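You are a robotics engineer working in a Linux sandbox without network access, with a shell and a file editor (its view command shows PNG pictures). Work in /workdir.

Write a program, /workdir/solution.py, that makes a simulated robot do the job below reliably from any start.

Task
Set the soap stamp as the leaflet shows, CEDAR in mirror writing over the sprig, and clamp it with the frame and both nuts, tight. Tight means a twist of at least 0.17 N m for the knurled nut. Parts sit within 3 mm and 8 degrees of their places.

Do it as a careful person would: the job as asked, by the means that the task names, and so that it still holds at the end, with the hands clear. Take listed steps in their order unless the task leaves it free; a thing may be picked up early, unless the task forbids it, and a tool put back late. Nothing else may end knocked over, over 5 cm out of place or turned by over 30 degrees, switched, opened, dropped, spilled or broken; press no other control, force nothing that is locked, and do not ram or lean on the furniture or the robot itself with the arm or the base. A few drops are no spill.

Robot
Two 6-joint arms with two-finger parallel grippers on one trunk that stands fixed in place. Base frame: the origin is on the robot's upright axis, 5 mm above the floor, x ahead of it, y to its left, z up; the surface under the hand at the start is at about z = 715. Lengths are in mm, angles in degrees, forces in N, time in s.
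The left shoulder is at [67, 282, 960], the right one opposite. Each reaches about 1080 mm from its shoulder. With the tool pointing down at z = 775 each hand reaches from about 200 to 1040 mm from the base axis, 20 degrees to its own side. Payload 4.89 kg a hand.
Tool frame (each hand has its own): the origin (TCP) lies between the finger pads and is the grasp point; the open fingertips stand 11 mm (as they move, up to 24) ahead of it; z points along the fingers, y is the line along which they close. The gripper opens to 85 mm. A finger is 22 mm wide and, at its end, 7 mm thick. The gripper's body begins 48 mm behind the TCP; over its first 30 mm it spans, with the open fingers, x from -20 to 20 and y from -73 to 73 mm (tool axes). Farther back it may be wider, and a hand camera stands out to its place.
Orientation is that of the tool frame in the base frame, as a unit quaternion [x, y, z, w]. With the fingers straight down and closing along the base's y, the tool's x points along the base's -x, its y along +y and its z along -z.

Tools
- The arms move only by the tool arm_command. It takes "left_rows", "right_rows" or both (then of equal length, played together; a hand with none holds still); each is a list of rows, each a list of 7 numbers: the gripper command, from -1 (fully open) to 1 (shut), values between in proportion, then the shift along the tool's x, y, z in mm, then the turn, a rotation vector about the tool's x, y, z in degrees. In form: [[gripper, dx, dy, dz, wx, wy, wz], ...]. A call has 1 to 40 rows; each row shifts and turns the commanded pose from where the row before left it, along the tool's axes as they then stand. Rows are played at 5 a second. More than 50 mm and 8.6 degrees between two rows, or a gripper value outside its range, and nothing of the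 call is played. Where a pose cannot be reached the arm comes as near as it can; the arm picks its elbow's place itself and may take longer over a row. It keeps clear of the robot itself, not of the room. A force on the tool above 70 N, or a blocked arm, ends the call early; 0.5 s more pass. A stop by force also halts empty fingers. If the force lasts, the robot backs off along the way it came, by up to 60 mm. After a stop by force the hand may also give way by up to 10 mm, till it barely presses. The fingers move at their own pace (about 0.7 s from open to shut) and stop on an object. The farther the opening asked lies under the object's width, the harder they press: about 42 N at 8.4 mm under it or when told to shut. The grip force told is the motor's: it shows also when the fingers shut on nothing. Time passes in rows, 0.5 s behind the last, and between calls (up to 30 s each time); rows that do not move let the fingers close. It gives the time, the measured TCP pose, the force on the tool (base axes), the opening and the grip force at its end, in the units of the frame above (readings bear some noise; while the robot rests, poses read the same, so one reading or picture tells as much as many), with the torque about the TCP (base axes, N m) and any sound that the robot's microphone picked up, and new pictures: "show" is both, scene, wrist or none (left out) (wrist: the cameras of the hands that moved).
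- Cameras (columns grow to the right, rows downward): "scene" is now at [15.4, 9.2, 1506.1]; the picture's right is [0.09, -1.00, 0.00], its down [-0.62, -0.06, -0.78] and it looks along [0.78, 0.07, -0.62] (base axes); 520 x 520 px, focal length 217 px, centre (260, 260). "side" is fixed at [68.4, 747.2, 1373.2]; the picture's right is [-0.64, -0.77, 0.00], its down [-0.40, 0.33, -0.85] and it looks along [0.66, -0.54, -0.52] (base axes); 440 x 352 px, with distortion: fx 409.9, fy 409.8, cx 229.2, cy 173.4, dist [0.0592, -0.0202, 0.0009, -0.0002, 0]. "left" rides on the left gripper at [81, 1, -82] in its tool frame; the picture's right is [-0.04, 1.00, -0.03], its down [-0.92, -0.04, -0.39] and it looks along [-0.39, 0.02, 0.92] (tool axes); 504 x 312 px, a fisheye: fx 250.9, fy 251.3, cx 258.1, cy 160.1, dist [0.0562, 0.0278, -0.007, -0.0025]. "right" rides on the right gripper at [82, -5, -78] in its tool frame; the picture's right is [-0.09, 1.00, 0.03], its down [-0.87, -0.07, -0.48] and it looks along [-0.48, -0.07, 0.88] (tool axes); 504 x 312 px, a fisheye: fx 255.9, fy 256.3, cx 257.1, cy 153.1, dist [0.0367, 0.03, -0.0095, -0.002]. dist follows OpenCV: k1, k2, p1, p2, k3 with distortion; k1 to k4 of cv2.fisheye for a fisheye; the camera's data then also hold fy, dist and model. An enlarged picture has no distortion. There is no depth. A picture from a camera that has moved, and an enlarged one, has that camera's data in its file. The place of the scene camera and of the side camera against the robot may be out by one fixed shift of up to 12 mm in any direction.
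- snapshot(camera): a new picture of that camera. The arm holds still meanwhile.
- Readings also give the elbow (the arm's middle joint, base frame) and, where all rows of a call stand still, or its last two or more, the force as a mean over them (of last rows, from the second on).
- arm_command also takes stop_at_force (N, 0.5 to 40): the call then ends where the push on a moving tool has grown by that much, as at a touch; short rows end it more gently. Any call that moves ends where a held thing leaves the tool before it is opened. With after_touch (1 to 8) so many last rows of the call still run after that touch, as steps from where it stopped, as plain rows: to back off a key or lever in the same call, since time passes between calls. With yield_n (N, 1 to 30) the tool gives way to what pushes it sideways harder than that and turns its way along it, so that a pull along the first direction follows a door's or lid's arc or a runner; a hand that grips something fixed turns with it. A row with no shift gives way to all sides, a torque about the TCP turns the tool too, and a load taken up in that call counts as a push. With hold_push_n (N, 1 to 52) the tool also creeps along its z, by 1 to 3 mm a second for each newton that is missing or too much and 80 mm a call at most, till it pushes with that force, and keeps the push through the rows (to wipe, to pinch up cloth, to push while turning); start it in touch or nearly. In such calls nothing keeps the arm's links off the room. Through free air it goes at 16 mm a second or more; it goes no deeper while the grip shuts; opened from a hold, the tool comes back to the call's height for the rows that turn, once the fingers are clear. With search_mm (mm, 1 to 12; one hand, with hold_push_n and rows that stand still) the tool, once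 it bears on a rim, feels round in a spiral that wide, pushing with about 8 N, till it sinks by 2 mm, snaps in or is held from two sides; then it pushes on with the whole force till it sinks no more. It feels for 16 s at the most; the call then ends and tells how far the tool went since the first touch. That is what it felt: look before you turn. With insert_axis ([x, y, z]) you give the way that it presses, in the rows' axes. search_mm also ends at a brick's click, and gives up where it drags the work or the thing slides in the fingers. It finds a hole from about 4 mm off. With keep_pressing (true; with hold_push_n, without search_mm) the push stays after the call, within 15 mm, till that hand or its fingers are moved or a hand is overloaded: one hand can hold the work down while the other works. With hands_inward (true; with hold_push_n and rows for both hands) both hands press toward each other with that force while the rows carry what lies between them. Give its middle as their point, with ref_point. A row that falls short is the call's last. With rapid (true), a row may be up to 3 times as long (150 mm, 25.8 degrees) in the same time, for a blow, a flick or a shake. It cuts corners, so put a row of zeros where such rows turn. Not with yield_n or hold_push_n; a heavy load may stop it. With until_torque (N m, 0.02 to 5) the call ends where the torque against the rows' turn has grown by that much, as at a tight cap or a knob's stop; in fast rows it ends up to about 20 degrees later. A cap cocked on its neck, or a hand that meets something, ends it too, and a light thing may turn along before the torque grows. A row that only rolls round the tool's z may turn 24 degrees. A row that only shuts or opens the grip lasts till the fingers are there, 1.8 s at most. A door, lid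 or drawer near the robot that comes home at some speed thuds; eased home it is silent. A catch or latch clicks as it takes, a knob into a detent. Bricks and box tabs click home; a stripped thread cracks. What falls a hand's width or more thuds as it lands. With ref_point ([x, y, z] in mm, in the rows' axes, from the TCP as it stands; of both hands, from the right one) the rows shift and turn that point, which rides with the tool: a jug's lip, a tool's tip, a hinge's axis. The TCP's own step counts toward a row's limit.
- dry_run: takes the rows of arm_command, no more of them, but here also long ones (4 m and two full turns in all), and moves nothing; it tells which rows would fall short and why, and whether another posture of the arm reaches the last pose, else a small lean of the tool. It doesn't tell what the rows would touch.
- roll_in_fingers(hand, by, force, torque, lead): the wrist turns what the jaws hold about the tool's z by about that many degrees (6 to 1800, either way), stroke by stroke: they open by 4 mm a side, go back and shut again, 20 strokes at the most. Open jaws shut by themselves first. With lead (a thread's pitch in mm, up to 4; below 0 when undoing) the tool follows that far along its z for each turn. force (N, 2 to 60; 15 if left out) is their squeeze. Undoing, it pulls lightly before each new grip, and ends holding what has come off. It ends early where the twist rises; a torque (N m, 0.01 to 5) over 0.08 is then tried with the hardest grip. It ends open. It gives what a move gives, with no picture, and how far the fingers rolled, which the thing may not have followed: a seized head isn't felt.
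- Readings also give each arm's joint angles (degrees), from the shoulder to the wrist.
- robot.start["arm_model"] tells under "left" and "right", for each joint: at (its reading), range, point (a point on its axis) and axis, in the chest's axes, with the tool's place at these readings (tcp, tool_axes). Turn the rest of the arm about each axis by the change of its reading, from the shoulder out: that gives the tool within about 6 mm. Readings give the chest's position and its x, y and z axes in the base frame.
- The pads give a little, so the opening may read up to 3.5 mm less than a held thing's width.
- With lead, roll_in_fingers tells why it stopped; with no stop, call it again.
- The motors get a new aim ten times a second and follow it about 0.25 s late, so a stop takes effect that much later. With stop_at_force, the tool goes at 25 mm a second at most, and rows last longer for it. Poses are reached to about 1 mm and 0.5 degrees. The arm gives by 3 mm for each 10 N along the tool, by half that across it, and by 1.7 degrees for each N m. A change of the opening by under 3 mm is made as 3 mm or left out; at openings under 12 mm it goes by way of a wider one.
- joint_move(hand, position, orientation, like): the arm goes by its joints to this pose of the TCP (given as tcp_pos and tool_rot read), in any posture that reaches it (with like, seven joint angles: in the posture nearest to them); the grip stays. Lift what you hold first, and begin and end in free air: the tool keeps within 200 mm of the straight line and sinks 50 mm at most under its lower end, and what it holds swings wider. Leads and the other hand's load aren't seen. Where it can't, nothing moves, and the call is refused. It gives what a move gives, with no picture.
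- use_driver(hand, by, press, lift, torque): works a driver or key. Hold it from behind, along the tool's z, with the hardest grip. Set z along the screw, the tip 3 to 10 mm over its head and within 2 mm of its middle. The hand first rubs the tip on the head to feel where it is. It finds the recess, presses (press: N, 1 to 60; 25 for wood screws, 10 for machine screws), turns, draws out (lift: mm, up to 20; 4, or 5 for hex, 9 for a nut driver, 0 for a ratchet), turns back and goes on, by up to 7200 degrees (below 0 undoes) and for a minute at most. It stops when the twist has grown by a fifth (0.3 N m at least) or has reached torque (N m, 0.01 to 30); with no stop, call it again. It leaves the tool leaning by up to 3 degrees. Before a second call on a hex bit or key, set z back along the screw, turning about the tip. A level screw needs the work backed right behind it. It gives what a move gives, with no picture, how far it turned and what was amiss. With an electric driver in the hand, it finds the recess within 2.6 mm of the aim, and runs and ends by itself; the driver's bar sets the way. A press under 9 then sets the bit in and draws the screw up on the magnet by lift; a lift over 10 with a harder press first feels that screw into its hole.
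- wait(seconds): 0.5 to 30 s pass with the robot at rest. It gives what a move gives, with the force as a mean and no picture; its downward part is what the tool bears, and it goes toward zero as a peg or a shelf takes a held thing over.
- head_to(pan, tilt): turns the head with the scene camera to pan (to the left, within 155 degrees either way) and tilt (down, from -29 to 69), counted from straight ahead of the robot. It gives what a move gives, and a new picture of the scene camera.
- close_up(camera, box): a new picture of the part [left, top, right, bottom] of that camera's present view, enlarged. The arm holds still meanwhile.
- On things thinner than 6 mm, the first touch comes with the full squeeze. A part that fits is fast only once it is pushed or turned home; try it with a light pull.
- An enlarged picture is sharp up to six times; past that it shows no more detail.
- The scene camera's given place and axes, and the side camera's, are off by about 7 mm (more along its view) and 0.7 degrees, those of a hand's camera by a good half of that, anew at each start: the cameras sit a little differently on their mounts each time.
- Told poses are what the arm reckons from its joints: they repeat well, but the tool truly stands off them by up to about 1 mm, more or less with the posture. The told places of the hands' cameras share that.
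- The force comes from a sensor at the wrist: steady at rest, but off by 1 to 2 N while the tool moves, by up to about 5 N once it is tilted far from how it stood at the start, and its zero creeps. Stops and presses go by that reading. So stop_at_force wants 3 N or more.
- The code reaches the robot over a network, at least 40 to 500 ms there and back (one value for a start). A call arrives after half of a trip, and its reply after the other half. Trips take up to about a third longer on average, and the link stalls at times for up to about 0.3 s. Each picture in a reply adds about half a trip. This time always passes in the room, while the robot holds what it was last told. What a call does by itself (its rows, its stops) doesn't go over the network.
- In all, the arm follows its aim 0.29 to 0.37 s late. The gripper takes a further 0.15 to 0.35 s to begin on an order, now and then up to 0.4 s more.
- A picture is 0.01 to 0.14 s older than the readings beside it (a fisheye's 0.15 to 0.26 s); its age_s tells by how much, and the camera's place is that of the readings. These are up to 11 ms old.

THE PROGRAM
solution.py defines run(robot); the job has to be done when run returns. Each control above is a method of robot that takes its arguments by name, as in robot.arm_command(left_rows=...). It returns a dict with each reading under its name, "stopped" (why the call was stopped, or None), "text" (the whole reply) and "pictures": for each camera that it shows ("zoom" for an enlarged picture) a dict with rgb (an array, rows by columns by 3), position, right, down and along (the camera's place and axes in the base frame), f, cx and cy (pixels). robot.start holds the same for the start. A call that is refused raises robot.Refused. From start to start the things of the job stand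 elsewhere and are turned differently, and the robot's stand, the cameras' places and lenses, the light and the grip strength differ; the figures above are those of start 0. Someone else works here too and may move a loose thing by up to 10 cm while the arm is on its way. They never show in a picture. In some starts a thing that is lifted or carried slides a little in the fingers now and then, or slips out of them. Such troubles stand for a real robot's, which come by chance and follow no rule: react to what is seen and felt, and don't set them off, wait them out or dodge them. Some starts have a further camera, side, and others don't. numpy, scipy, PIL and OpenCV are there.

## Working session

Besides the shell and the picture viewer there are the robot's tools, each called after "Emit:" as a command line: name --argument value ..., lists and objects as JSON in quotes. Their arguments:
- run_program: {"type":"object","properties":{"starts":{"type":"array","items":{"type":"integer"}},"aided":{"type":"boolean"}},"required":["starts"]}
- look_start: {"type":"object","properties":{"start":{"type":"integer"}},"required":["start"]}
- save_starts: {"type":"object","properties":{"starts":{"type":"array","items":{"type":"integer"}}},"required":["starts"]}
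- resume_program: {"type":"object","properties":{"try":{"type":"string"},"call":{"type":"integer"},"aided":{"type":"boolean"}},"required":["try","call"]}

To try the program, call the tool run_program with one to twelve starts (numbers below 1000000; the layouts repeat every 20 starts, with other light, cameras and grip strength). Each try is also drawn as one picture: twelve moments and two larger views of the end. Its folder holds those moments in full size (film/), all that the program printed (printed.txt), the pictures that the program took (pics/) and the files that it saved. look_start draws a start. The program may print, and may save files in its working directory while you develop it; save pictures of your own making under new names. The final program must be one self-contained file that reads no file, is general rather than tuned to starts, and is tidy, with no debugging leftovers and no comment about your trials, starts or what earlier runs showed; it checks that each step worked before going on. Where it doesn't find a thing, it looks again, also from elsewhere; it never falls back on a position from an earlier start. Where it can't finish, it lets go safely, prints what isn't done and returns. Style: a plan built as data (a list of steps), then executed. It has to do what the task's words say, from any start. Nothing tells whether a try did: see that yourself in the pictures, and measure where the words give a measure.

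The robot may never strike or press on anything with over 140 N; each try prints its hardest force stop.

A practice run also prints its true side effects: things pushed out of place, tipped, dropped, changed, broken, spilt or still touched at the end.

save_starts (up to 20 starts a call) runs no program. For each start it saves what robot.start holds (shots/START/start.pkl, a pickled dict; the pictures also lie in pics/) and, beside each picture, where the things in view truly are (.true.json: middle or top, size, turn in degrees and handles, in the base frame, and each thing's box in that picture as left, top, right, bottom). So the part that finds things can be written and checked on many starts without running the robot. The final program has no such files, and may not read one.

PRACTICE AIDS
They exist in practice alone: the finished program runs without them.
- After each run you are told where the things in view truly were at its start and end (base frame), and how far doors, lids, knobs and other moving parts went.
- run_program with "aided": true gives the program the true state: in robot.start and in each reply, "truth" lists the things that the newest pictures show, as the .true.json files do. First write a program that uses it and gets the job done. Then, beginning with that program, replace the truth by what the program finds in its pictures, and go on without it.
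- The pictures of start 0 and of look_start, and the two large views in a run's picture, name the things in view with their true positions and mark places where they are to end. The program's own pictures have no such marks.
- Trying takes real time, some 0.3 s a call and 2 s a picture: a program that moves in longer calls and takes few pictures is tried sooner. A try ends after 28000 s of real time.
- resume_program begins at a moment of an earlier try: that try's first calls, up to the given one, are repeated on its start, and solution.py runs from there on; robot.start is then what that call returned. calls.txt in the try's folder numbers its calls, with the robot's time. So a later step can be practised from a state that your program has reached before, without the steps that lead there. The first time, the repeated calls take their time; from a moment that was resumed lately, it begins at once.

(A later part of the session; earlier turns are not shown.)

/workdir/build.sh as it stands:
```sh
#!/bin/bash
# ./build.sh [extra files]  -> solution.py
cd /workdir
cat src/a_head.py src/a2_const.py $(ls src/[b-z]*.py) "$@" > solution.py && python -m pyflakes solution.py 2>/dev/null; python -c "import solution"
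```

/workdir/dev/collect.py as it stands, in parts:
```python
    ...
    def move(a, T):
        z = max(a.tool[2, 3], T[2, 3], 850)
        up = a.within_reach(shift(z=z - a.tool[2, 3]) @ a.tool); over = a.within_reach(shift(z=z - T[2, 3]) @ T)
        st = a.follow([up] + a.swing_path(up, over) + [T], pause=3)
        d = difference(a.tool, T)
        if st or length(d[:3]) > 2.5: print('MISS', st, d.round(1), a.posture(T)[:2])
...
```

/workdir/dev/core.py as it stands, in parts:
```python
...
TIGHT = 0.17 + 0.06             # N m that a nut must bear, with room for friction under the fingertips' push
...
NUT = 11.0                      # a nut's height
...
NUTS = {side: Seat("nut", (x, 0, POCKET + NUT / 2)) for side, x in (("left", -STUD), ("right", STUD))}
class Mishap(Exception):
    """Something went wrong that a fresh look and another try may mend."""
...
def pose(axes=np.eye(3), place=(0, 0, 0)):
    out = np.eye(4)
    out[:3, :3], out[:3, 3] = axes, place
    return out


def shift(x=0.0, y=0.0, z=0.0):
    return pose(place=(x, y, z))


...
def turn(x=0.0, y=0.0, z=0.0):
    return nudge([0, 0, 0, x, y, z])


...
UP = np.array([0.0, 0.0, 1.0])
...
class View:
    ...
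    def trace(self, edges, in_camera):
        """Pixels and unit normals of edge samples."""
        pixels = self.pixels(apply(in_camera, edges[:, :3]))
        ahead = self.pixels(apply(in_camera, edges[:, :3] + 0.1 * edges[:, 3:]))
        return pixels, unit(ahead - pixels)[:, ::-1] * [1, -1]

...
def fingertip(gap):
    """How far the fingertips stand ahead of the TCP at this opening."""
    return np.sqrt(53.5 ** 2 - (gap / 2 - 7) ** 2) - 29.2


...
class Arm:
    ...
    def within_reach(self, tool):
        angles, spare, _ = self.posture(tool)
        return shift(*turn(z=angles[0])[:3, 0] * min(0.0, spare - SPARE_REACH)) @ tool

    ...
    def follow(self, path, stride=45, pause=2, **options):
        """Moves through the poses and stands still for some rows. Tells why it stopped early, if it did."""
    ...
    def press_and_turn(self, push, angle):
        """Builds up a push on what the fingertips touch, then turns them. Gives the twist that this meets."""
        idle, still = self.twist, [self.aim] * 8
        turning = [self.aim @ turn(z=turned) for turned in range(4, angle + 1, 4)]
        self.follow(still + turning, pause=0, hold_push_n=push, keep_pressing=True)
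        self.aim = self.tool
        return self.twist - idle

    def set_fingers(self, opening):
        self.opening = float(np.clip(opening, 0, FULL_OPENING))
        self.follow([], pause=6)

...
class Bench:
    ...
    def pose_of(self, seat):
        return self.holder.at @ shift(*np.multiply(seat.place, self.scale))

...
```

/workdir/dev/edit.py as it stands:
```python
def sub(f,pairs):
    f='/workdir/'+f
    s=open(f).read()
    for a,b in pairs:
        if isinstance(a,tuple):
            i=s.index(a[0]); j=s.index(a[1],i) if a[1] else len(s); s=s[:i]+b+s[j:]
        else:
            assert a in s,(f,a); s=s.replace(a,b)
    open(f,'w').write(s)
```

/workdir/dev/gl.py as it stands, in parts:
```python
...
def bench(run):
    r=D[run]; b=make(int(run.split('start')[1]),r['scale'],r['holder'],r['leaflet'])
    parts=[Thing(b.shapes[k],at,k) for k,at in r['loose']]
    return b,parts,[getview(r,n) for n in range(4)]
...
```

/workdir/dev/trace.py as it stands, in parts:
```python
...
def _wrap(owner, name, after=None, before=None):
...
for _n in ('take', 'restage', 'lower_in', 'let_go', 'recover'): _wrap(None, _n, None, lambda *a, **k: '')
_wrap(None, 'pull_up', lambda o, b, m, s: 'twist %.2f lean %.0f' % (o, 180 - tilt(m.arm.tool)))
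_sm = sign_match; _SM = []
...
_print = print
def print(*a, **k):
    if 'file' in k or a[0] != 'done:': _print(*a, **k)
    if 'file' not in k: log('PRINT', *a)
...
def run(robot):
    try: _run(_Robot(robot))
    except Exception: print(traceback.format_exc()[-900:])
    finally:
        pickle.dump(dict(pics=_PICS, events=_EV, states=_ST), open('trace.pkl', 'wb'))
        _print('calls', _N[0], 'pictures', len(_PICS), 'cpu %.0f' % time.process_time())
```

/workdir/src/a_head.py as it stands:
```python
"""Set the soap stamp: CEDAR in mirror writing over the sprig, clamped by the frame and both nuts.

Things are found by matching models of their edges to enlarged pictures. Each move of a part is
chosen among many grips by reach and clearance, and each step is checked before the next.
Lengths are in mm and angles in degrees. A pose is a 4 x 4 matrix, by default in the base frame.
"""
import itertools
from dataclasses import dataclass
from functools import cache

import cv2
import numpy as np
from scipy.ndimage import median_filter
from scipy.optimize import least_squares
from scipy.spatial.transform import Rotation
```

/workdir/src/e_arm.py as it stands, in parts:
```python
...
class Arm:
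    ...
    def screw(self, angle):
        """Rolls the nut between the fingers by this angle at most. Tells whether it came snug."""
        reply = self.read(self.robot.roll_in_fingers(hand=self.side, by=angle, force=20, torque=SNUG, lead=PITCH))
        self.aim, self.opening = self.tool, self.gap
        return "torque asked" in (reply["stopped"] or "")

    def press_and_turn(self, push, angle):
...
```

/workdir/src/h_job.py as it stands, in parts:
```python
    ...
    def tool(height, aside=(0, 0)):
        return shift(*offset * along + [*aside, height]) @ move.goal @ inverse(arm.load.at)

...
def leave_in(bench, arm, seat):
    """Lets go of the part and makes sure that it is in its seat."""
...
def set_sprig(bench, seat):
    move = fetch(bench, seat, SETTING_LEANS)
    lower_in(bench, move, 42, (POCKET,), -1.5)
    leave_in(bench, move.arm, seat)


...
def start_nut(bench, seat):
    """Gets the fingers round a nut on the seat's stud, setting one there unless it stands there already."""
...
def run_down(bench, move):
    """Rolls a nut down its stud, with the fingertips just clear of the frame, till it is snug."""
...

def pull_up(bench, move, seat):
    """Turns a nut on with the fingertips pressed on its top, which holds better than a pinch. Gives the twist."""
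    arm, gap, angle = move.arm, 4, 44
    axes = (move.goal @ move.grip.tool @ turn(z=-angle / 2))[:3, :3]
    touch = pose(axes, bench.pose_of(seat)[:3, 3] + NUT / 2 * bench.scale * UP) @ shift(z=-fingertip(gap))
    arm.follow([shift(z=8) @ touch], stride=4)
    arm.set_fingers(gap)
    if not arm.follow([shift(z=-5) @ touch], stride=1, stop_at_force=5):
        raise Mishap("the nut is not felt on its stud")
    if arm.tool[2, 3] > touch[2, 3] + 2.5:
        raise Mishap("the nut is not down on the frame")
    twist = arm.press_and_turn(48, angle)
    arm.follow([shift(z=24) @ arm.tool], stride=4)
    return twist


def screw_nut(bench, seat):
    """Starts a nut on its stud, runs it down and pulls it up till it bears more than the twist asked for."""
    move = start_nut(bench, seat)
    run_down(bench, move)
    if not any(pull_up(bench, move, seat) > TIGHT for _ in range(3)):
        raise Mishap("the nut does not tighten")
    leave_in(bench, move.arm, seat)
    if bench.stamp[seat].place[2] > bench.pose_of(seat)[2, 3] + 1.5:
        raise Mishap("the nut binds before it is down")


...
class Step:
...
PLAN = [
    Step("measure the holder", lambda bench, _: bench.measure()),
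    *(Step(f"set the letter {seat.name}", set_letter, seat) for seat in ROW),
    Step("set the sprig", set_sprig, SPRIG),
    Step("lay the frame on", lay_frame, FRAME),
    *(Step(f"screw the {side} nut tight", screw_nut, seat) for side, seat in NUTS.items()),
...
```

Emit:
resume_program --try "022_start133" --call 526 --aided true

```text
start 133: the program ran to its end; ended at 2030 s after 93 calls; force stops 0; side effects: none; picture: runs/026_start133/film.png
truly, at the start (base frame, mm): letter block middle [958.0, 450.0, 739.0], turned -64.0 degrees; letter block middle [875.0, 204.0, 739.0], turned 101.0 degrees; letter block middle [959.0, 390.0, 739.0], turned 3.0 degrees; letter block middle [790.0, 426.0, 739.0], turned -176.0 degrees; letter block middle [964.0, 305.0, 739.0], turned 114.0 degrees; sprig block middle [863.0, -99.0, 739.0], turned 93.0 degrees; clamp frame middle [979.0, -118.0, 739.0], turned 50.0 degrees; knurled nut middle [910.0, -320.0, 718.0], turned 92.0 degrees; knurled nut middle [823.0, -140.0, 729.0], turned 103.0 degrees
truly, at the end (base frame, mm): letter block middle [920.0, 75.0, 750.0], turned -87.0 degrees; letter block middle [919.0, 88.0, 750.0], turned -87.0 degrees; letter block middle [918.0, 100.0, 750.0], turned -87.0 degrees; letter block middle [917.0, 112.0, 750.0], turned -87.0 degrees; letter block middle [917.0, 125.0, 750.0], turned -87.0 degrees; sprig block middle [892.0, 98.0, 750.0], turned -87.0 degrees; clamp frame middle [906.0, 99.0, 747.0], turned -87.0 degrees; knurled nut middle [910.0, 32.0, 756.0], turned 48.0 degrees; knurled nut middle [903.0, 166.0, 756.0], turned 55.0 degrees
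truly, parts that move: brown carton left wall turns from 90 (shut) to 0 (open) degrees: 2 at the start, 2 to 2 on the way, 2 at the end
[('knur', [906.0, 33.0], 59.0), ('knur', [900.0, 166.0], 57.0), ('type', [903.0, 99.0], -87.0)]
gap 13 0.30 g14.0 F[ 15   0 -48] d[ 0.2 -1.3] M[-0.3  0.4] | 0.17 g9.2 F[  7  -5 -48] d[-0.5 -2.3] M[0.1 0.5] | -0.02 g13.2 F[ 3 -2 -4] d[-1.4 -3.4] M[-0.2  0. ] lift 26 False
gap 0 0.26 g0.0 F[ 13  -1 -47] d[-0.5 -1.4] M[-0.1  0.5] | 0.28 g0.0 F[ 11  -7 -48] d[ 0.2 -3.1] M[0.1 0.6] | 0.31 g0.0 F[  6 -13 -48] d[ 0.6 -4.4] M[0.3 0.5] lift -0 False
gap 16 -0.27 g20.4 F[ 13  -1 -47] d[ 0.8 -2.1] M[-0.1  0.4] | -0.02 g12.4 F[ 1 -1 -3] d[-0.8 -3.4] M[-0.2  0. ] | -0.01 g21.6 F[  2  -3 -26] d[-1.9 -4.4] M[0.2 0.4] lift -0 True
gap 10 0.05 g12.4 F[ 10  -2 -46] d[ 0.4 -1.7] M[-0.2  0.4] | 0.02 g6.8 F[ 3 -1 -3] d[-0.4 -2.4] M[-0.1  0. ] | 0.18 g7.6 F[ 10  -3 -42] d[-0.7 -3.5] M[-0.2  0.6] lift 2 True
gap 13 0.05 g12.0 F[ 10  -5 -47] d[-0.5 -3.1] M[0.1 0.4] | 0.02 g10.0 F[-1 -1 -3] d[-2.2 -3.8] M[-0.1  0. ] | 0.12 g18.8 F[  7   1 -37] d[-3.  -3.6] M[-0.2  0.5] lift 0 True
[('knur', [907.0, 33.0], 59.0), ('knur', [901.0, 167.0], 54.0)]
gap 13 0.25 g10.0 F[ 15   1 -47] d[-0.5 -0.2] M[-0.4  0.7] | 0.27 g10.4 F[ 13  -4 -47] d[-0.9 -1.3] M[-0.   0.7] | -0.02 g12.8 F[ 1  0 -5] d[-2.2 -1.8] M[-0.1  0.1] lift 26 False
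gap 0 0.28 g0.0 F[ 12  -3 -48] d[-0.5 -2. ] M[-0.2  0.8] | 0.35 g0.0 F[  9 -10 -48] d[ 0.1 -4.3] M[0.1 0.8] | 0.35 g0.0 F[  5 -17 -49] d[ 1.  -5.9] M[0.4 0.7] lift 0 False
gap 16 0.23 g13.6 F[ 16   4 -47] d[-0.2  0.5] M[-0.5  0.6] | 0.26 g12.8 F[  8  -1 -46] d[-1.7 -0.4] M[-0.1  0.6] | 0.16 g13.2 F[  3  -5 -48] d[-2.5 -1.9] M[0.2 0.6] lift -0 True
gap 10 0.20 g7.2 F[ 15   2 -47] d[-0.2  0. ] M[-0.4  0.6] | 0.17 g6.4 F[ 13  -3 -46] d[-0.8 -0.6] M[-0.1  0.7] | 0.21 g6.0 F[  3  -5 -46] d[-2.  -2.7] M[0.2 0.6] lift 0 True
gap 13 0.18 g11.2 F[ 16   2 -48] d[-0.  -0.6] M[-0.4  0.6] | 0.22 g9.2 F[ 12  -2 -47] d[-1.4 -0.6] M[-0.1  0.6] | -0.05 g13.2 F[-1  0 -3] d[-2.6 -1.2] M[-0.   0.1] lift 26 False
[('knur', [910.0, 32.0], 48.0), ('knur', [903.0, 166.0], 55.0)]
calls 89 pictures 0 cpu 3
```

```bash
cd /workdir && python - <<'E'
import sys; sys.path.insert(0,'dev')
from edit import sub
sub('src/h_job.py',[(('def pull_up(bench, move, seat):','def screw_nut'),'''def pull_up(bench, move, seat, angle=32):
    """Turns a nut on with the shut fingertips pressed on its top, which needs no strong grip. Gives the twist."""
    arm, top = move.arm, bench.pose_of(seat)[:3, 3] + NUT / 2 * bench.scale * UP
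    touch = pose((move.goal @ move.grip.tool)[:3, :3], top) @ turn(z=-angle / 2) @ shift(z=-fingertip(0))
    arm.follow([shift(z=8) @ touch], stride=4)
    arm.set_fingers(0)
    if not arm.follow([shift(z=-5) @ touch], stride=1, stop_at_force=5):
        raise Mishap("the nut is not felt on its stud")
    if arm.tool[2, 3] > touch[2, 3] + 2.5:
        raise Mishap("the nut is not down on the frame")
    twist = arm.press_and_turn(48, angle)
    arm.follow([arm.within_reach(shift(z=45) @ arm.tool)], stride=5)
    return twist


''')])
E
cat > dev/x.py <<'E'

def _tq(b, _):
    def state(c):
        r = b.robot.snapshot(camera=c)['truth']
        return [(t['name'][:4], np.round(t['centre'], 1).tolist()[:2], t['yaw']) for t in r if 'nut' in t['name'] or 'holder' in t['name']]
    print(state('scene'))
    _pu = globals()['pull_up']
    def pu(b, m, s):
        o = _pu(b, m, s); print('twist %.2f' % o, state(m.arm.side)); return o
    globals()['pull_up'] = pu
    for seat in [*NUTS.values(), NUTS['right'], NUTS['right'], NUTS['left']]:
        screw_nut(b, seat)
PLAN[1:] = [Step('torque', _tq)]
PATIENCE = 1
E
./build.sh dev/trace.py dev/resume.py dev/x.py dev/x2.py
```

```text
(no output)
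```

Emit:
resume_program --try "022_start133" --call 526 --aided true

```text
start 133: the program ran to its end; ended at 2197 s after 116 calls; force stops 0; side effects: none; picture: runs/027_start133/film.png
truly, at the start (base frame, mm): letter block middle [958.0, 450.0, 739.0], turned -64.0 degrees; letter block middle [875.0, 204.0, 739.0], turned 101.0 degrees; letter block middle [959.0, 390.0, 739.0], turned 3.0 degrees; letter block middle [790.0, 426.0, 739.0], turned -176.0 degrees; letter block middle [964.0, 305.0, 739.0], turned 114.0 degrees; sprig block middle [863.0, -99.0, 739.0], turned 93.0 degrees; clamp frame middle [979.0, -118.0, 739.0], turned 50.0 degrees; knurled nut middle [910.0, -320.0, 718.0], turned 92.0 degrees; knurled nut middle [823.0, -140.0, 729.0], turned 103.0 degrees
truly, at the end (base frame, mm): letter block middle [918.0, 76.0, 750.0], turned -87.0 degrees; letter block middle [917.0, 89.0, 750.0], turned -87.0 degrees; letter block middle [917.0, 101.0, 750.0], turned -87.0 degrees; letter block middle [916.0, 113.0, 750.0], turned -87.0 degrees; letter block middle [915.0, 125.0, 750.0], turned -87.0 degrees; sprig block middle [890.0, 99.0, 750.0], turned -87.0 degrees; clamp frame middle [904.0, 100.0, 747.0], turned -87.0 degrees; knurled nut middle [908.0, 33.0, 756.0], turned 58.0 degrees; knurled nut middle [901.0, 167.0, 756.0], turned 57.0 degrees
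truly, parts that move: brown carton left wall turns from 90 (shut) to 0 (open) degrees: 2 at the start, 2 to 2 on the way, 2 at the end
[('knur', [906.0, 33.0], 59.0), ('knur', [900.0, 166.0], 57.0), ('type', [903.0, 99.0], -87.0)]
twist 0.29 [('knur', [907.0, 33.0], 59.0), ('knur', [900.0, 167.0], 57.0), ('type', [903.0, 100.0], -87.0)]
twist 0.32 [('knur', [907.0, 33.0], 59.0), ('knur', [900.0, 166.0], 57.0), ('type', [904.0, 100.0], -87.0)]
twist 0.31 [('knur', [908.0, 33.0], 59.0), ('knur', [901.0, 167.0], 58.0), ('type', [904.0, 100.0], -87.0)]
twist 0.29 [('knur', [908.0, 33.0], 58.0), ('knur', [901.0, 166.0], 58.0), ('type', [905.0, 100.0], -87.0)]
twist 0.33 [('knur', [908.0, 33.0], 58.0), ('knur', [901.0, 167.0], 57.0), ('type', [905.0, 100.0], -87.0)]
calls 112 pictures 15 cpu 12
```

```bash
cd /workdir && python - <<'E'
import sys; sys.path.insert(0,'dev')
from edit import sub
sub('src/e_arm.py',[('''        self.aim, self.opening = self.tool, self.gap
        return "torque asked" in (reply["stopped"] or "")
''','''        self.aim, self.opening, stopped = self.tool, self.gap, reply["stopped"] or ""
        if "shut on nothing" in stopped and not reply["fingers rolled"]:
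            raise Mishap("there is no nut between the fingers")
        return "torque asked" in stopped
''')])
sub('src/h_job.py',[(('def screw_nut(bench, seat):','    leave_in(bench, move.arm, seat)\n    if bench.stamp[seat]'),'''def screw_nut(bench, seat):
    """Starts a nut on its stud, runs it down and pulls it up till it bears more than the twist asked for."""
    move = start_nut(bench, seat)
    run_down(bench, move)
    if not any(pull_up(bench, move, seat) > TIGHT for _ in range(3)):
        raise Mishap("the nut does not tighten")
''')])
sub('dev/trace.py',[("_print('calls', _N[0],","_print('twists', *_TW, 'calls', _N[0],"),
("_wrap(None, 'pull_up', lambda o, b, m, s: 'twist","_TW = []\n_wrap(None, 'pull_up', lambda o, b, m, s: _TW.append('%.2f' % o) or 'twist")])
E
./build.sh dev/trace.py
```

```text
(no output)
```

Emit:
run_program --starts '[126,128,118,213,207,201,210,211,217,205,208,222]'

```text
start 126: the program ran to its end; ended at 2081 s after 619 calls; force stops 0; side effects: none; picture: runs/028_start126/film.png
truly, at the start (base frame, mm): letter block middle [931.0, 172.0, 745.0], turned 22.0 degrees; letter block middle [751.0, -96.0, 745.0], turned -53.0 degrees; letter block middle [939.0, 239.0, 745.0], turned -178.0 degrees; letter block middle [698.0, 236.0, 729.0], turned -87.0 degrees; letter block middle [951.0, 291.0, 745.0], turned -6.0 degrees; sprig block middle [817.0, -427.0, 740.0], turned 141.0 degrees; clamp frame middle [876.0, -263.0, 742.0], turned 157.0 degrees; knurled nut middle [889.0, -425.0, 724.0], turned -33.0 degrees; knurled nut middle [623.0, -251.0, 724.0], turned -155.0 degrees; type holder middle [849.0, -25.0, 748.0], turned -89.0 degrees; type board middle [849.0, -25.0, 730.0],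 turned -89.0 degrees
truly, at the end (base frame, mm): letter block middle [865.0, -48.0, 756.0], turned -89.0 degrees; letter block middle [865.0, -35.0, 756.0], turned -89.0 degrees; letter block middle [865.0, -23.0, 756.0], turned -89.0 degrees; letter block middle [865.0, -11.0, 756.0], turned -89.0 degrees; letter block middle [864.0, 1.0, 756.0], turned -89.0 degrees; sprig block middle [838.0, -24.0, 756.0], turned -89.0 degrees; clamp frame middle [853.0, -24.0, 753.0], turned -89.0 degrees; knurled nut middle [889.0, -425.0, 724.0], turned -33.0 degrees; knurled nut middle [851.0, 43.0, 762.0], turned -109.0 degrees
truly, parts that move: brown carton left wall turns from 90 (shut) to 0 (open) degrees: 2 at the start, 2 to 2 on the way, 2 at the end; brown carton left bottom flap turns from 90 (shut) to 0 (open) degrees: 0 at the start, 0 to 0 on the way, 0 at the end
screw the left nut tight: the nut does not tighten
screw the left nut tight: the nut does not tighten
screw the left nut tight: the nut does not tighten
screw the left nut tight: the nut does not tighten
screw the left nut tight: the nut is no longer where it was
screw the left nut tight: the nut does not tighten
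screw the left nut tight: the nut does not tighten
screw the left nut tight: the nut does not tighten
screw the left nut tight: the nut does not tighten
not done: screw the left nut tight
not done: screw the right nut tight
twists 0.12 0.10 0.10 0.10 0.13 0.11 0.11 0.09 0.08 0.10 0.12 0.10 0.08 0.09 0.09 0.12 0.13 0.13 0.11 0.12 0.11 0.10 0.07 0.09 calls 619 pictures 134 cpu 152

start 128: the program ran to its end; ended at 1830 s after 557 calls; force stops 0; side effects: none; picture: runs/028_start128/film.png
truly, at the start (base frame, mm): letter block middle [789.0, 167.0, 745.0], turned 85.0 degrees; letter block middle [624.0, -97.0, 745.0], turned 90.0 degrees; letter block middle [835.0, 278.0, 745.0], turned 131.0 degrees; letter block middle [768.0, 387.0, 745.0], turned 32.0 degrees; letter block middle [794.0, 363.0, 745.0], turned -25.0 degrees; sprig block middle [573.0, -192.0, 739.0], turned 14.0 degrees; clamp frame middle [756.0, -255.0, 745.0], turned -142.0 degrees; knurled nut middle [548.0, -303.0, 724.0], turned 164.0 degrees; knurled nut middle [718.0, -414.0, 724.0], turned 124.0 degrees; type holder middle [730.0, -1.0, 748.0], turned -95.0 degrees; type board middle [730.0, -1.0, 730.0], turned -95.0 degrees
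truly, at the end (base frame, mm): letter block middle [741.0, -26.0, 757.0], turned -96.0 degrees; letter block middle [742.0, -13.0, 757.0], turned -95.0 degrees; letter block middle [743.0, -1.0, 757.0], turned -95.0 degrees; letter block middle [745.0, 12.0, 757.0], turned -95.0 degrees; letter block middle [746.0, 24.0, 757.0], turned -95.0 degrees; sprig block middle [716.0, 1.0, 757.0], turned -95.0 degrees; clamp frame middle [731.0, 0.0, 754.0], turned -96.0 degrees; knurled nut middle [738.0, 68.0, 763.0], turned -121.0 degrees; knurled nut middle [725.0, -69.0, 763.0], turned -115.0 degrees
set the letter R: the letter slipped out of the fingers
set the letter R: the letter slipped out of the fingers
screw the right nut tight: the nut is no longer where it was
twists 0.32 0.29 calls 557 pictures 182 cpu 171

start 118: the program ran to its end; ended at 2140 s after 593 calls; force stops 0; side effects: none; picture: runs/028_start118/film.png
truly, at the start (base frame, mm): letter block middle [839.0, 280.0, 737.0], turned -33.0 degrees; letter block middle [900.0, 53.0, 726.0], turned 154.0 degrees; letter block middle [788.0, 104.0, 737.0], turned -113.0 degrees; letter block middle [768.0, 239.0, 737.0], turned 140.0 degrees; letter block middle [907.0, 203.0, 717.0], turned -165.0 degrees; sprig block middle [662.0, -335.0, 733.0], turned -8.0 degrees; clamp frame middle [847.0, -277.0, 737.0], turned 97.0 degrees; knurled nut middle [695.0, -453.0, 716.0], turned 57.0 degrees; knurled nut middle [782.0, -293.0, 727.0], turned 26.0 degrees; type holder middle [779.0, -42.0, 740.0], turned -87.0 degrees; type board middle [779.0, -42.0, 722.0], turned -87.0 degrees
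truly, at the end (base frame, mm): letter block middle [795.0, -65.0, 749.0], turned -88.0 degrees; letter block middle [794.0, -52.0, 749.0], turned -88.0 degrees; letter block middle [794.0, -40.0, 749.0], turned -88.0 degrees; letter block middle [793.0, -27.0, 749.0], turned -88.0 degrees; letter block middle [793.0, -15.0, 749.0], turned -88.0 degrees; sprig block middle [767.0, -41.0, 749.0], turned -88.0 degrees; clamp frame middle [781.0, -40.0, 746.0], turned -87.0 degrees; knurled nut middle [695.0, -453.0, 716.0], turned 57.0 degrees; knurled nut middle [779.0, 27.0, 755.0], turned 145.0 degrees
truly, parts that move: brown carton back bottom flap turns from 90 (shut) to 0 (open) degrees: 0 at the start, 0 to 0 on the way, 0 at the end
set the letter D: the letter slipped out of the fingers
screw the left nut tight: the nut does not tighten
screw the left nut tight: the nut does not tighten
screw the left nut tight: the nut does not tighten
screw the left nut tight: the nut does not tighten
screw the left nut tight: the nut does not tighten
screw the left nut tight: the nut is no longer where it was
screw the left nut tight: the nut is no longer where it was
screw the left nut tight: the nut is no longer where it was
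not done: screw the left nut tight
not done: screw the right nut tight
twists 0.12 0.13 0.10 0.09 0.16 0.08 0.10 0.17 0.11 0.12 0.11 0.11 0.11 0.15 0.15 calls 593 pictures 147 cpu 159

start 213: the program ran to its end; ended at 1626 s after 441 calls; force stops 0; side effects: none; picture: runs/028_start213/film.png
truly, at the start (base frame, mm): letter block middle [958.0, 450.0, 739.0], turned -64.0 degrees; letter block middle [875.0, 204.0, 739.0], turned 101.0 degrees; letter block middle [959.0, 390.0, 739.0], turned 3.0 degrees; letter block middle [790.0, 426.0, 739.0], turned -176.0 degrees; letter block middle [964.0, 305.0, 739.0], turned 114.0 degrees; sprig block middle [863.0, -99.0, 739.0], turned 93.0 degrees; clamp frame middle [979.0, -118.0, 739.0], turned 50.0 degrees; knurled nut middle [910.0, -320.0, 718.0], turned 92.0 degrees; knurled nut middle [823.0, -140.0, 729.0], turned 103.0 degrees; type holder middle [903.0, 99.0, 741.0], turned -87.0 degrees; type board middle [903.0, 99.0, 724.0], turned -87.0 degrees
truly, at the end (base frame, mm): letter block middle [917.0, 76.0, 750.0], turned -87.0 degrees; letter block middle [916.0, 89.0, 750.0], turned -87.0 degrees; letter block middle [915.0, 102.0, 750.0], turned -87.0 degrees; letter block middle [915.0, 114.0, 750.0], turned -87.0 degrees; letter block middle [914.0, 126.0, 750.0], turned -87.0 degrees; sprig block middle [889.0, 99.0, 750.0], turned -87.0 degrees; clamp frame middle [903.0, 100.0, 747.0], turned -87.0 degrees; knurled nut middle [907.0, 33.0, 756.0], turned 41.0 degrees; knurled nut middle [900.0, 167.0, 756.0], turned 73.0 degrees
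truly, parts that move: brown carton left wall turns from 90 (shut) to 0 (open) degrees: 2 at the start, 2 to 2 on the way, 2 at the end; brown carton back bottom flap turns from 90 (shut) to 0 (open) degrees: 0 at the start, 0 to 0 on the way, 0 at the end; brown carton back wall turns from 90 (shut) to 0 (open) degrees: 178 at the start, 178 to 178 on the way, 178 at the end; brown carton front bottom flap turns from 90 (shut) to 0 (open) degrees: 0 at the start, 0 to 0 on the way, 0 at the end; brown carton left bottom flap turns from 90 (shut) to 0 (open) degrees: 0 at the start, 0 to 0 on the way, 0 at the end
twists 0.32 0.30 calls 441 pictures 111 cpu 108

start 207: the program ran to its end; ended at 1667 s after 418 calls; force stops 0; side effects: none; picture: runs/028_start207/film.png
truly, at the start (base frame, mm): letter block middle [948.0, 413.0, 740.0], turned 55.0 degrees; letter block middle [821.0, -3.0, 740.0], turned -131.0 degrees; letter block middle [890.0, 460.0, 740.0], turned 94.0 degrees; letter block middle [771.0, 377.0, 740.0], turned 33.0 degrees; letter block middle [924.0, 504.0, 740.0], turned 118.0 degrees; sprig block middle [774.0, -136.0, 735.0], turned 11.0 degrees; clamp frame middle [953.0, -105.0, 740.0], turned -85.0 degrees; knurled nut middle [923.0, -296.0, 719.0], turned -112.0 degrees; knurled nut middle [899.0, -167.0, 730.0], turned -179.0 degrees
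truly, at the end (base frame, mm): letter block middle [899.0, 103.0, 752.0], turned -85.0 degrees; letter block middle [898.0, 116.0, 752.0], turned -85.0 degrees; letter block middle [896.0, 128.0, 752.0], turned -85.0 degrees; letter block middle [895.0, 140.0, 752.0], turned -85.0 degrees; letter block middle [895.0, 153.0, 752.0], turned -85.0 degrees; sprig block middle [870.0, 125.0, 752.0], turned -85.0 degrees; clamp frame middle [885.0, 126.0, 749.0], turned 95.0 degrees; knurled nut middle [891.0, 59.0, 758.0], turned 98.0 degrees; knurled nut middle [879.0, 194.0, 758.0], turned 7.0 degrees
truly, parts that move: brown carton left bottom flap turns from 90 (shut) to 0 (open) degrees: 0 at the start, 0 to 0 on the way, 0 at the end; brown carton back top flap turns from 90 (shut) to 0 (open) degrees: 0 at the start, 0 to 0 on the way, 0 at the end; brown carton back wall turns from 90 (shut) to 0 (open) degrees: 178 at the start, 178 to 178 on the way, 178 at the end; brown carton back bottom flap turns from 90 (shut) to 0 (open) degrees: 0 at the start, 0 to 0 on the way, 0 at the end
twists 0.32 0.33 calls 418 pictures 107 cpu 108

start 201: the program ran to its end; ended at 1622 s after 437 calls; force stops 0; side effects: none; picture: runs/028_start201/film.png
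truly, at the start (base frame, mm): letter block middle [966.0, 279.0, 749.0], turned 153.0 degrees; letter block middle [858.0, 407.0, 749.0], turned -36.0 degrees; letter block middle [923.0, 392.0, 749.0], turned -71.0 degrees; letter block middle [776.0, 285.0, 749.0], turned -104.0 degrees; letter block middle [946.0, 326.0, 740.0], turned 22.0 degrees; sprig block middle [776.0, -231.0, 744.0], turned -34.0 degrees; clamp frame middle [936.0, -197.0, 749.0], turned -44.0 degrees; knurled nut middle [869.0, -318.0, 739.0], turned 64.0 degrees; knurled nut middle [813.0, -270.0, 739.0], turned 168.0 degrees
truly, at the end (base frame, mm): letter block middle [896.0, 23.0, 761.0], turned -83.0 degrees; letter block middle [895.0, 36.0, 761.0], turned -83.0 degrees; letter block middle [894.0, 49.0, 761.0], turned -83.0 degrees; letter block middle [892.0, 62.0, 761.0], turned -83.0 degrees; letter block middle [891.0, 74.0, 761.0], turned -83.0 degrees; sprig block middle [866.0, 45.0, 761.0], turned -83.0 degrees; clamp frame middle [880.0, 47.0, 758.0], turned 97.0 degrees; knurled nut middle [889.0, -24.0, 768.0], turned 16.0 degrees; knurled nut middle [872.0, 117.0, 768.0], turned 141.0 degrees
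truly, parts that move: brown carton left wall turns from 90 (shut) to 0 (open) degrees: 2 at the start, 2 to 2 on the way, 2 at the end; brown carton left bottom flap turns from 90 (shut) to 0 (open) degrees: 0 at the start, 0 to 0 on the way, 0 at the end; brown carton front bottom flap turns from 90 (shut) to 0 (open) degrees: 0 at the start, 0 to 0 on the way, 0 at the end; brown carton back bottom flap turns from 90 (shut) to 0 (open) degrees: 0 at the start, 0 to 0 on the way, 0 at the end
twists 0.31 0.36 calls 437 pictures 113 cpu 130

start 210: the program ran to its end; ended at 2142 s after 634 calls; force stops 0; side effects: none; picture: runs/028_start210/film.png
truly, at the start (base frame, mm): letter block middle [887.0, 152.0, 739.0], turned -86.0 degrees; letter block middle [715.0, -36.0, 739.0], turned 15.0 degrees; letter block middle [908.0, 356.0, 739.0], turned -116.0 degrees; letter block middle [726.0, 320.0, 739.0], turned -160.0 degrees; letter block middle [933.0, 330.0, 739.0], turned -34.0 degrees; sprig block middle [655.0, -305.0, 733.0], turned -157.0 degrees; clamp frame middle [842.0, -239.0, 739.0], turned -93.0 degrees; knurled nut middle [712.0, -415.0, 718.0], turned -81.0 degrees; knurled nut middle [662.0, -368.0, 723.0], turned -82.0 degrees; type holder middle [807.0, -2.0, 742.0], turned -93.0 degrees
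truly, at the end (base frame, mm): letter block middle [818.0, -25.0, 750.0], turned -93.0 degrees; letter block middle [818.0, -13.0, 750.0], turned -93.0 degrees; letter block middle [819.0, -1.0, 750.0], turned -93.0 degrees; letter block middle [819.0, 12.0, 750.0], turned -93.0 degrees; letter block middle [820.0, 24.0, 750.0], turned -93.0 degrees; sprig block middle [792.0, 0.0, 750.0], turned -93.0 degrees; clamp frame middle [806.0, 0.0, 747.0], turned -93.0 degrees; knurled nut middle [803.0, -68.0, 756.0], turned 61.0 degrees; knurled nut middle [810.0, 67.0, 756.0], turned -12.0 degrees
truly, parts that move: brown carton back wall turns from 90 (shut) to 0 (open) degrees: 178 at the start, 178 to 178 on the way, 178 at the end; brown carton back bottom flap turns from 90 (shut) to 0 (open) degrees: 0 at the start, 0 to 0 on the way, 0 at the end; brown carton back top flap turns from 90 (shut) to 0 (open) degrees: 0 at the start, 0 to 0 on the way, 0 at the end
set the letter R: the letter slipped out of the fingers
set the letter R: the letter slipped out of the fingers
set the sprig: the sprig slipped out of the fingers
screw the left nut tight: the nut slipped out of the fingers
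twists 0.26 0.34 calls 634 pictures 204 cpu 184

start 211: the program ran to its end; ended at 2372 s after 690 calls; force stops 0; side effects: none; picture: runs/028_start211/film.png
truly, at the start (base frame, mm): letter block middle [744.0, 330.0, 741.0], turned 56.0 degrees; letter block middle [604.0, 222.0, 741.0], turned -22.0 degrees; letter block middle [796.0, 155.0, 741.0], turned 78.0 degrees; letter block middle [663.0, 300.0, 741.0], turned -9.0 degrees; letter block middle [822.0, 149.0, 741.0], turned -57.0 degrees; sprig block middle [612.0, -257.0, 737.0], turned -162.0 degrees; clamp frame middle [780.0, -268.0, 741.0], turned 117.0 degrees; knurled nut middle [720.0, -432.0, 720.0], turned -55.0 degrees; knurled nut middle [608.0, -310.0, 720.0], turned 146.0 degrees; stamp leaflet middle [946.0, 361.0, 847.0], turned -87.0 degrees; type holder middle [723.0, -16.0, 743.0], turned -87.0 degrees; type board middle [723.0, -16.0, 726.0], turned -87.0 degrees
truly, at the end (base frame, mm): letter block middle [736.0, -38.0, 752.0], turned -87.0 degrees; letter block middle [736.0, -26.0, 752.0], turned -87.0 degrees; letter block middle [735.0, -13.0, 752.0], turned -87.0 degrees; letter block middle [735.0, -1.0, 752.0], turned -87.0 degrees; letter block middle [734.0, 11.0, 752.0], turned -87.0 degrees; sprig block middle [708.0, -15.0, 752.0], turned -87.0 degrees; clamp frame middle [723.0, -15.0, 749.0], turned -87.0 degrees; knurled nut middle [726.0, -82.0, 758.0], turned -98.0 degrees; knurled nut middle [719.0, 52.0, 758.0], turned -154.0 degrees
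set the letter R: the letter slipped out of the fingers
set the letter A: the letter slipped out of the fingers
set the letter D: the letter slipped out of the fingers
screw the right nut tight: the fingers did not shut squarely on the nut
screw the right nut tight: the nut slipped out of the fingers
screw the right nut tight: the nut slipped out of the fingers
twists 0.31 0.28 calls 690 pictures 228 cpu 255

start 217: the program ran to its end; ended at 1527 s after 404 calls; force stops 0; side effects: none; picture: runs/028_start217/film.png
truly, at the start (base frame, mm): letter block middle [782.0, 160.0, 746.0], turned 83.0 degrees; letter block middle [624.0, -66.0, 746.0], turned 86.0 degrees; letter block middle [834.0, 169.0, 746.0], turned 42.0 degrees; letter block middle [697.0, 339.0, 746.0], turned -81.0 degrees; letter block middle [783.0, 320.0, 746.0], turned 135.0 degrees; sprig block middle [582.0, -412.0, 735.0], turned -53.0 degrees; clamp frame middle [736.0, -268.0, 746.0], turned -51.0 degrees; knurled nut middle [664.0, -423.0, 725.0], turned -151.0 degrees; knurled nut middle [702.0, -364.0, 736.0], turned 71.0 degrees; type holder middle [719.0, -5.0, 749.0], turned -97.0 degrees; type board middle [719.0, -5.0, 731.0], turned -97.0 degrees
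truly, at the end (base frame, mm): letter block middle [729.0, -30.0, 758.0], turned -97.0 degrees; letter block middle [730.0, -17.0, 758.0], turned -97.0 degrees; letter block middle [732.0, -5.0, 758.0], turned -97.0 degrees; letter block middle [733.0, 7.0, 758.0], turned -97.0 degrees; letter block middle [735.0, 20.0, 758.0], turned -97.0 degrees; sprig block middle [704.0, -2.0, 758.0], turned -97.0 degrees; clamp frame middle [719.0, -4.0, 755.0], turned 83.0 degrees; knurled nut middle [711.0, -72.0, 764.0], turned -155.0 degrees; knurled nut middle [728.0, 64.0, 764.0], turned 21.0 degrees
truly, parts that move: brown carton back wall turns from 90 (shut) to 0 (open) degrees: 178 at the start, 178 to 178 on the way, 178 at the end; brown carton back bottom flap turns from 90 (shut) to 0 (open) degrees: 0 at the start, 0 to 0 on the way, 0 at the end
twists 0.12 0.14 0.35 0.34 calls 404 pictures 103 cpu 101

start 205: the program ran to its end; ended at 1608 s after 448 calls; force stops 0; side effects: none; picture: runs/028_start205/film.png
truly, at the start (base frame, mm): letter block middle [860.0, 297.0, 740.0], turned 119.0 degrees; letter block middle [689.0, 88.0, 740.0], turned -75.0 degrees; letter block middle [866.0, 241.0, 740.0], turned 165.0 degrees; letter block middle [766.0, 322.0, 740.0], turned -91.0 degrees; letter block middle [870.0, 132.0, 740.0], turned -62.0 degrees; sprig block middle [638.0, -351.0, 740.0], turned -129.0 degrees; clamp frame middle [775.0, -275.0, 740.0], turned -96.0 degrees; knurled nut middle [606.0, -394.0, 730.0], turned -41.0 degrees; knurled nut middle [592.0, -316.0, 719.0], turned 83.0 degrees; type holder middle [752.0, -35.0, 743.0], turned -96.0 degrees; type board middle [752.0, -35.0, 725.0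], turned -96.0 degrees
truly, at the end (base frame, mm): letter block middle [762.0, -60.0, 752.0], turned -96.0 degrees; letter block middle [763.0, -47.0, 752.0], turned -96.0 degrees; letter block middle [764.0, -35.0, 752.0], turned -96.0 degrees; letter block middle [766.0, -22.0, 752.0], turned -96.0 degrees; letter block middle [767.0, -10.0, 752.0], turned -96.0 degrees; sprig block middle [738.0, -32.0, 752.0], turned -96.0 degrees; clamp frame middle [753.0, -34.0, 749.0], turned -96.0 degrees; knurled nut middle [745.0, -102.0, 758.0], turned -68.0 degrees; knurled nut middle [760.0, 34.0, 758.0], turned 66.0 degrees
truly, parts that move: brown carton left bottom flap turns from 90 (shut) to 0 (open) degrees: 0 at the start, 0 to 0 on the way, 0 at the end; brown carton back wall turns from 90 (shut) to 0 (open) degrees: 178 at the start, 178 to 178 on the way, 178 at the end
set the letter R: the letter slipped out of the fingers
twists 0.36 0.32 calls 448 pictures 135 cpu 125

start 208: the program ran to its end; ended at 1668 s after 496 calls; force stops 0; side effects: none; picture: runs/028_start208/film.png
truly, at the start (base frame, mm): letter block middle [789.0, 167.0, 745.0], turned 85.0 degrees; letter block middle [624.0, -97.0, 745.0], turned 90.0 degrees; letter block middle [835.0, 278.0, 745.0], turned 131.0 degrees; letter block middle [768.0, 387.0, 745.0], turned 32.0 degrees; letter block middle [794.0, 363.0, 745.0], turned -25.0 degrees; sprig block middle [573.0, -192.0, 739.0], turned 14.0 degrees; clamp frame middle [756.0, -255.0, 745.0], turned -142.0 degrees; knurled nut middle [548.0, -303.0, 724.0], turned 164.0 degrees; knurled nut middle [718.0, -414.0, 724.0], turned 124.0 degrees; type holder middle [730.0, -1.0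, 748.0], turned -95.0 degrees; type board middle [730.0, -1.0, 730.0], turned -95.0 degrees
truly, at the end (base frame, mm): letter block middle [741.0, -26.0, 757.0], turned -96.0 degrees; letter block middle [742.0, -13.0, 757.0], turned -95.0 degrees; letter block middle [744.0, -1.0, 757.0], turned -95.0 degrees; letter block middle [744.0, 12.0, 757.0], turned -95.0 degrees; letter block middle [745.0, 24.0, 757.0], turned -95.0 degrees; sprig block middle [716.0, 1.0, 757.0], turned -95.0 degrees; clamp frame middle [731.0, 0.0, 754.0], turned -95.0 degrees; knurled nut middle [737.0, 68.0, 763.0], turned -149.0 degrees; knurled nut middle [725.0, -69.0, 763.0], turned -66.0 degrees
set the letter D: the letter slipped out of the fingers
screw the left nut tight: the nut slipped out of the fingers
twists 0.32 0.34 calls 496 pictures 151 cpu 141

start 222: the program ran to its end; ended at 1597 s after 456 calls; force stops 0; side effects: none; picture: runs/028_start222/film.png
truly, at the start (base frame, mm): letter block middle [917.0, 113.0, 740.0], turned -117.0 degrees; letter block middle [748.0, 118.0, 740.0], turned 58.0 degrees; letter block middle [919.0, 260.0, 740.0], turned 23.0 degrees; letter block middle [781.0, 211.0, 740.0], turned -141.0 degrees; letter block middle [940.0, 197.0, 740.0], turned 94.0 degrees; sprig block middle [773.0, -452.0, 740.0], turned 50.0 degrees; clamp frame middle [895.0, -354.0, 740.0], turned 86.0 degrees; knurled nut middle [685.0, -361.0, 718.0], turned 122.0 degrees; knurled nut middle [801.0, -362.0, 730.0], turned -28.0 degrees; type holder middle [857.0, -104.0, 743.0], turned -88.0 degrees; type board middle [857.0, -104.0, 725.0], turned -88.0 degrees
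truly, at the end (base frame, mm): letter block middle [871.0, -128.0, 752.0], turned -88.0 degrees; letter block middle [871.0, -114.0, 752.0], turned -88.0 degrees; letter block middle [871.0, -101.0, 752.0], turned -88.0 degrees; letter block middle [870.0, -89.0, 752.0], turned -88.0 degrees; letter block middle [870.0, -76.0, 752.0], turned -88.0 degrees; sprig block middle [842.0, -103.0, 752.0], turned -88.0 degrees; clamp frame middle [857.0, -102.0, 749.0], turned 92.0 degrees; knurled nut middle [860.0, -174.0, 759.0], turned -35.0 degrees; knurled nut middle [855.0, -31.0, 759.0], turned -103.0 degrees
truly, parts that move: brown carton back bottom flap turns from 90 (shut) to 0 (open) degrees: 0 at the start, 0 to 0 on the way, 0 at the end
set the letter R: the letter slipped out of the fingers
twists 0.29 0.33 calls 456 pictures 133 cpu 120
```

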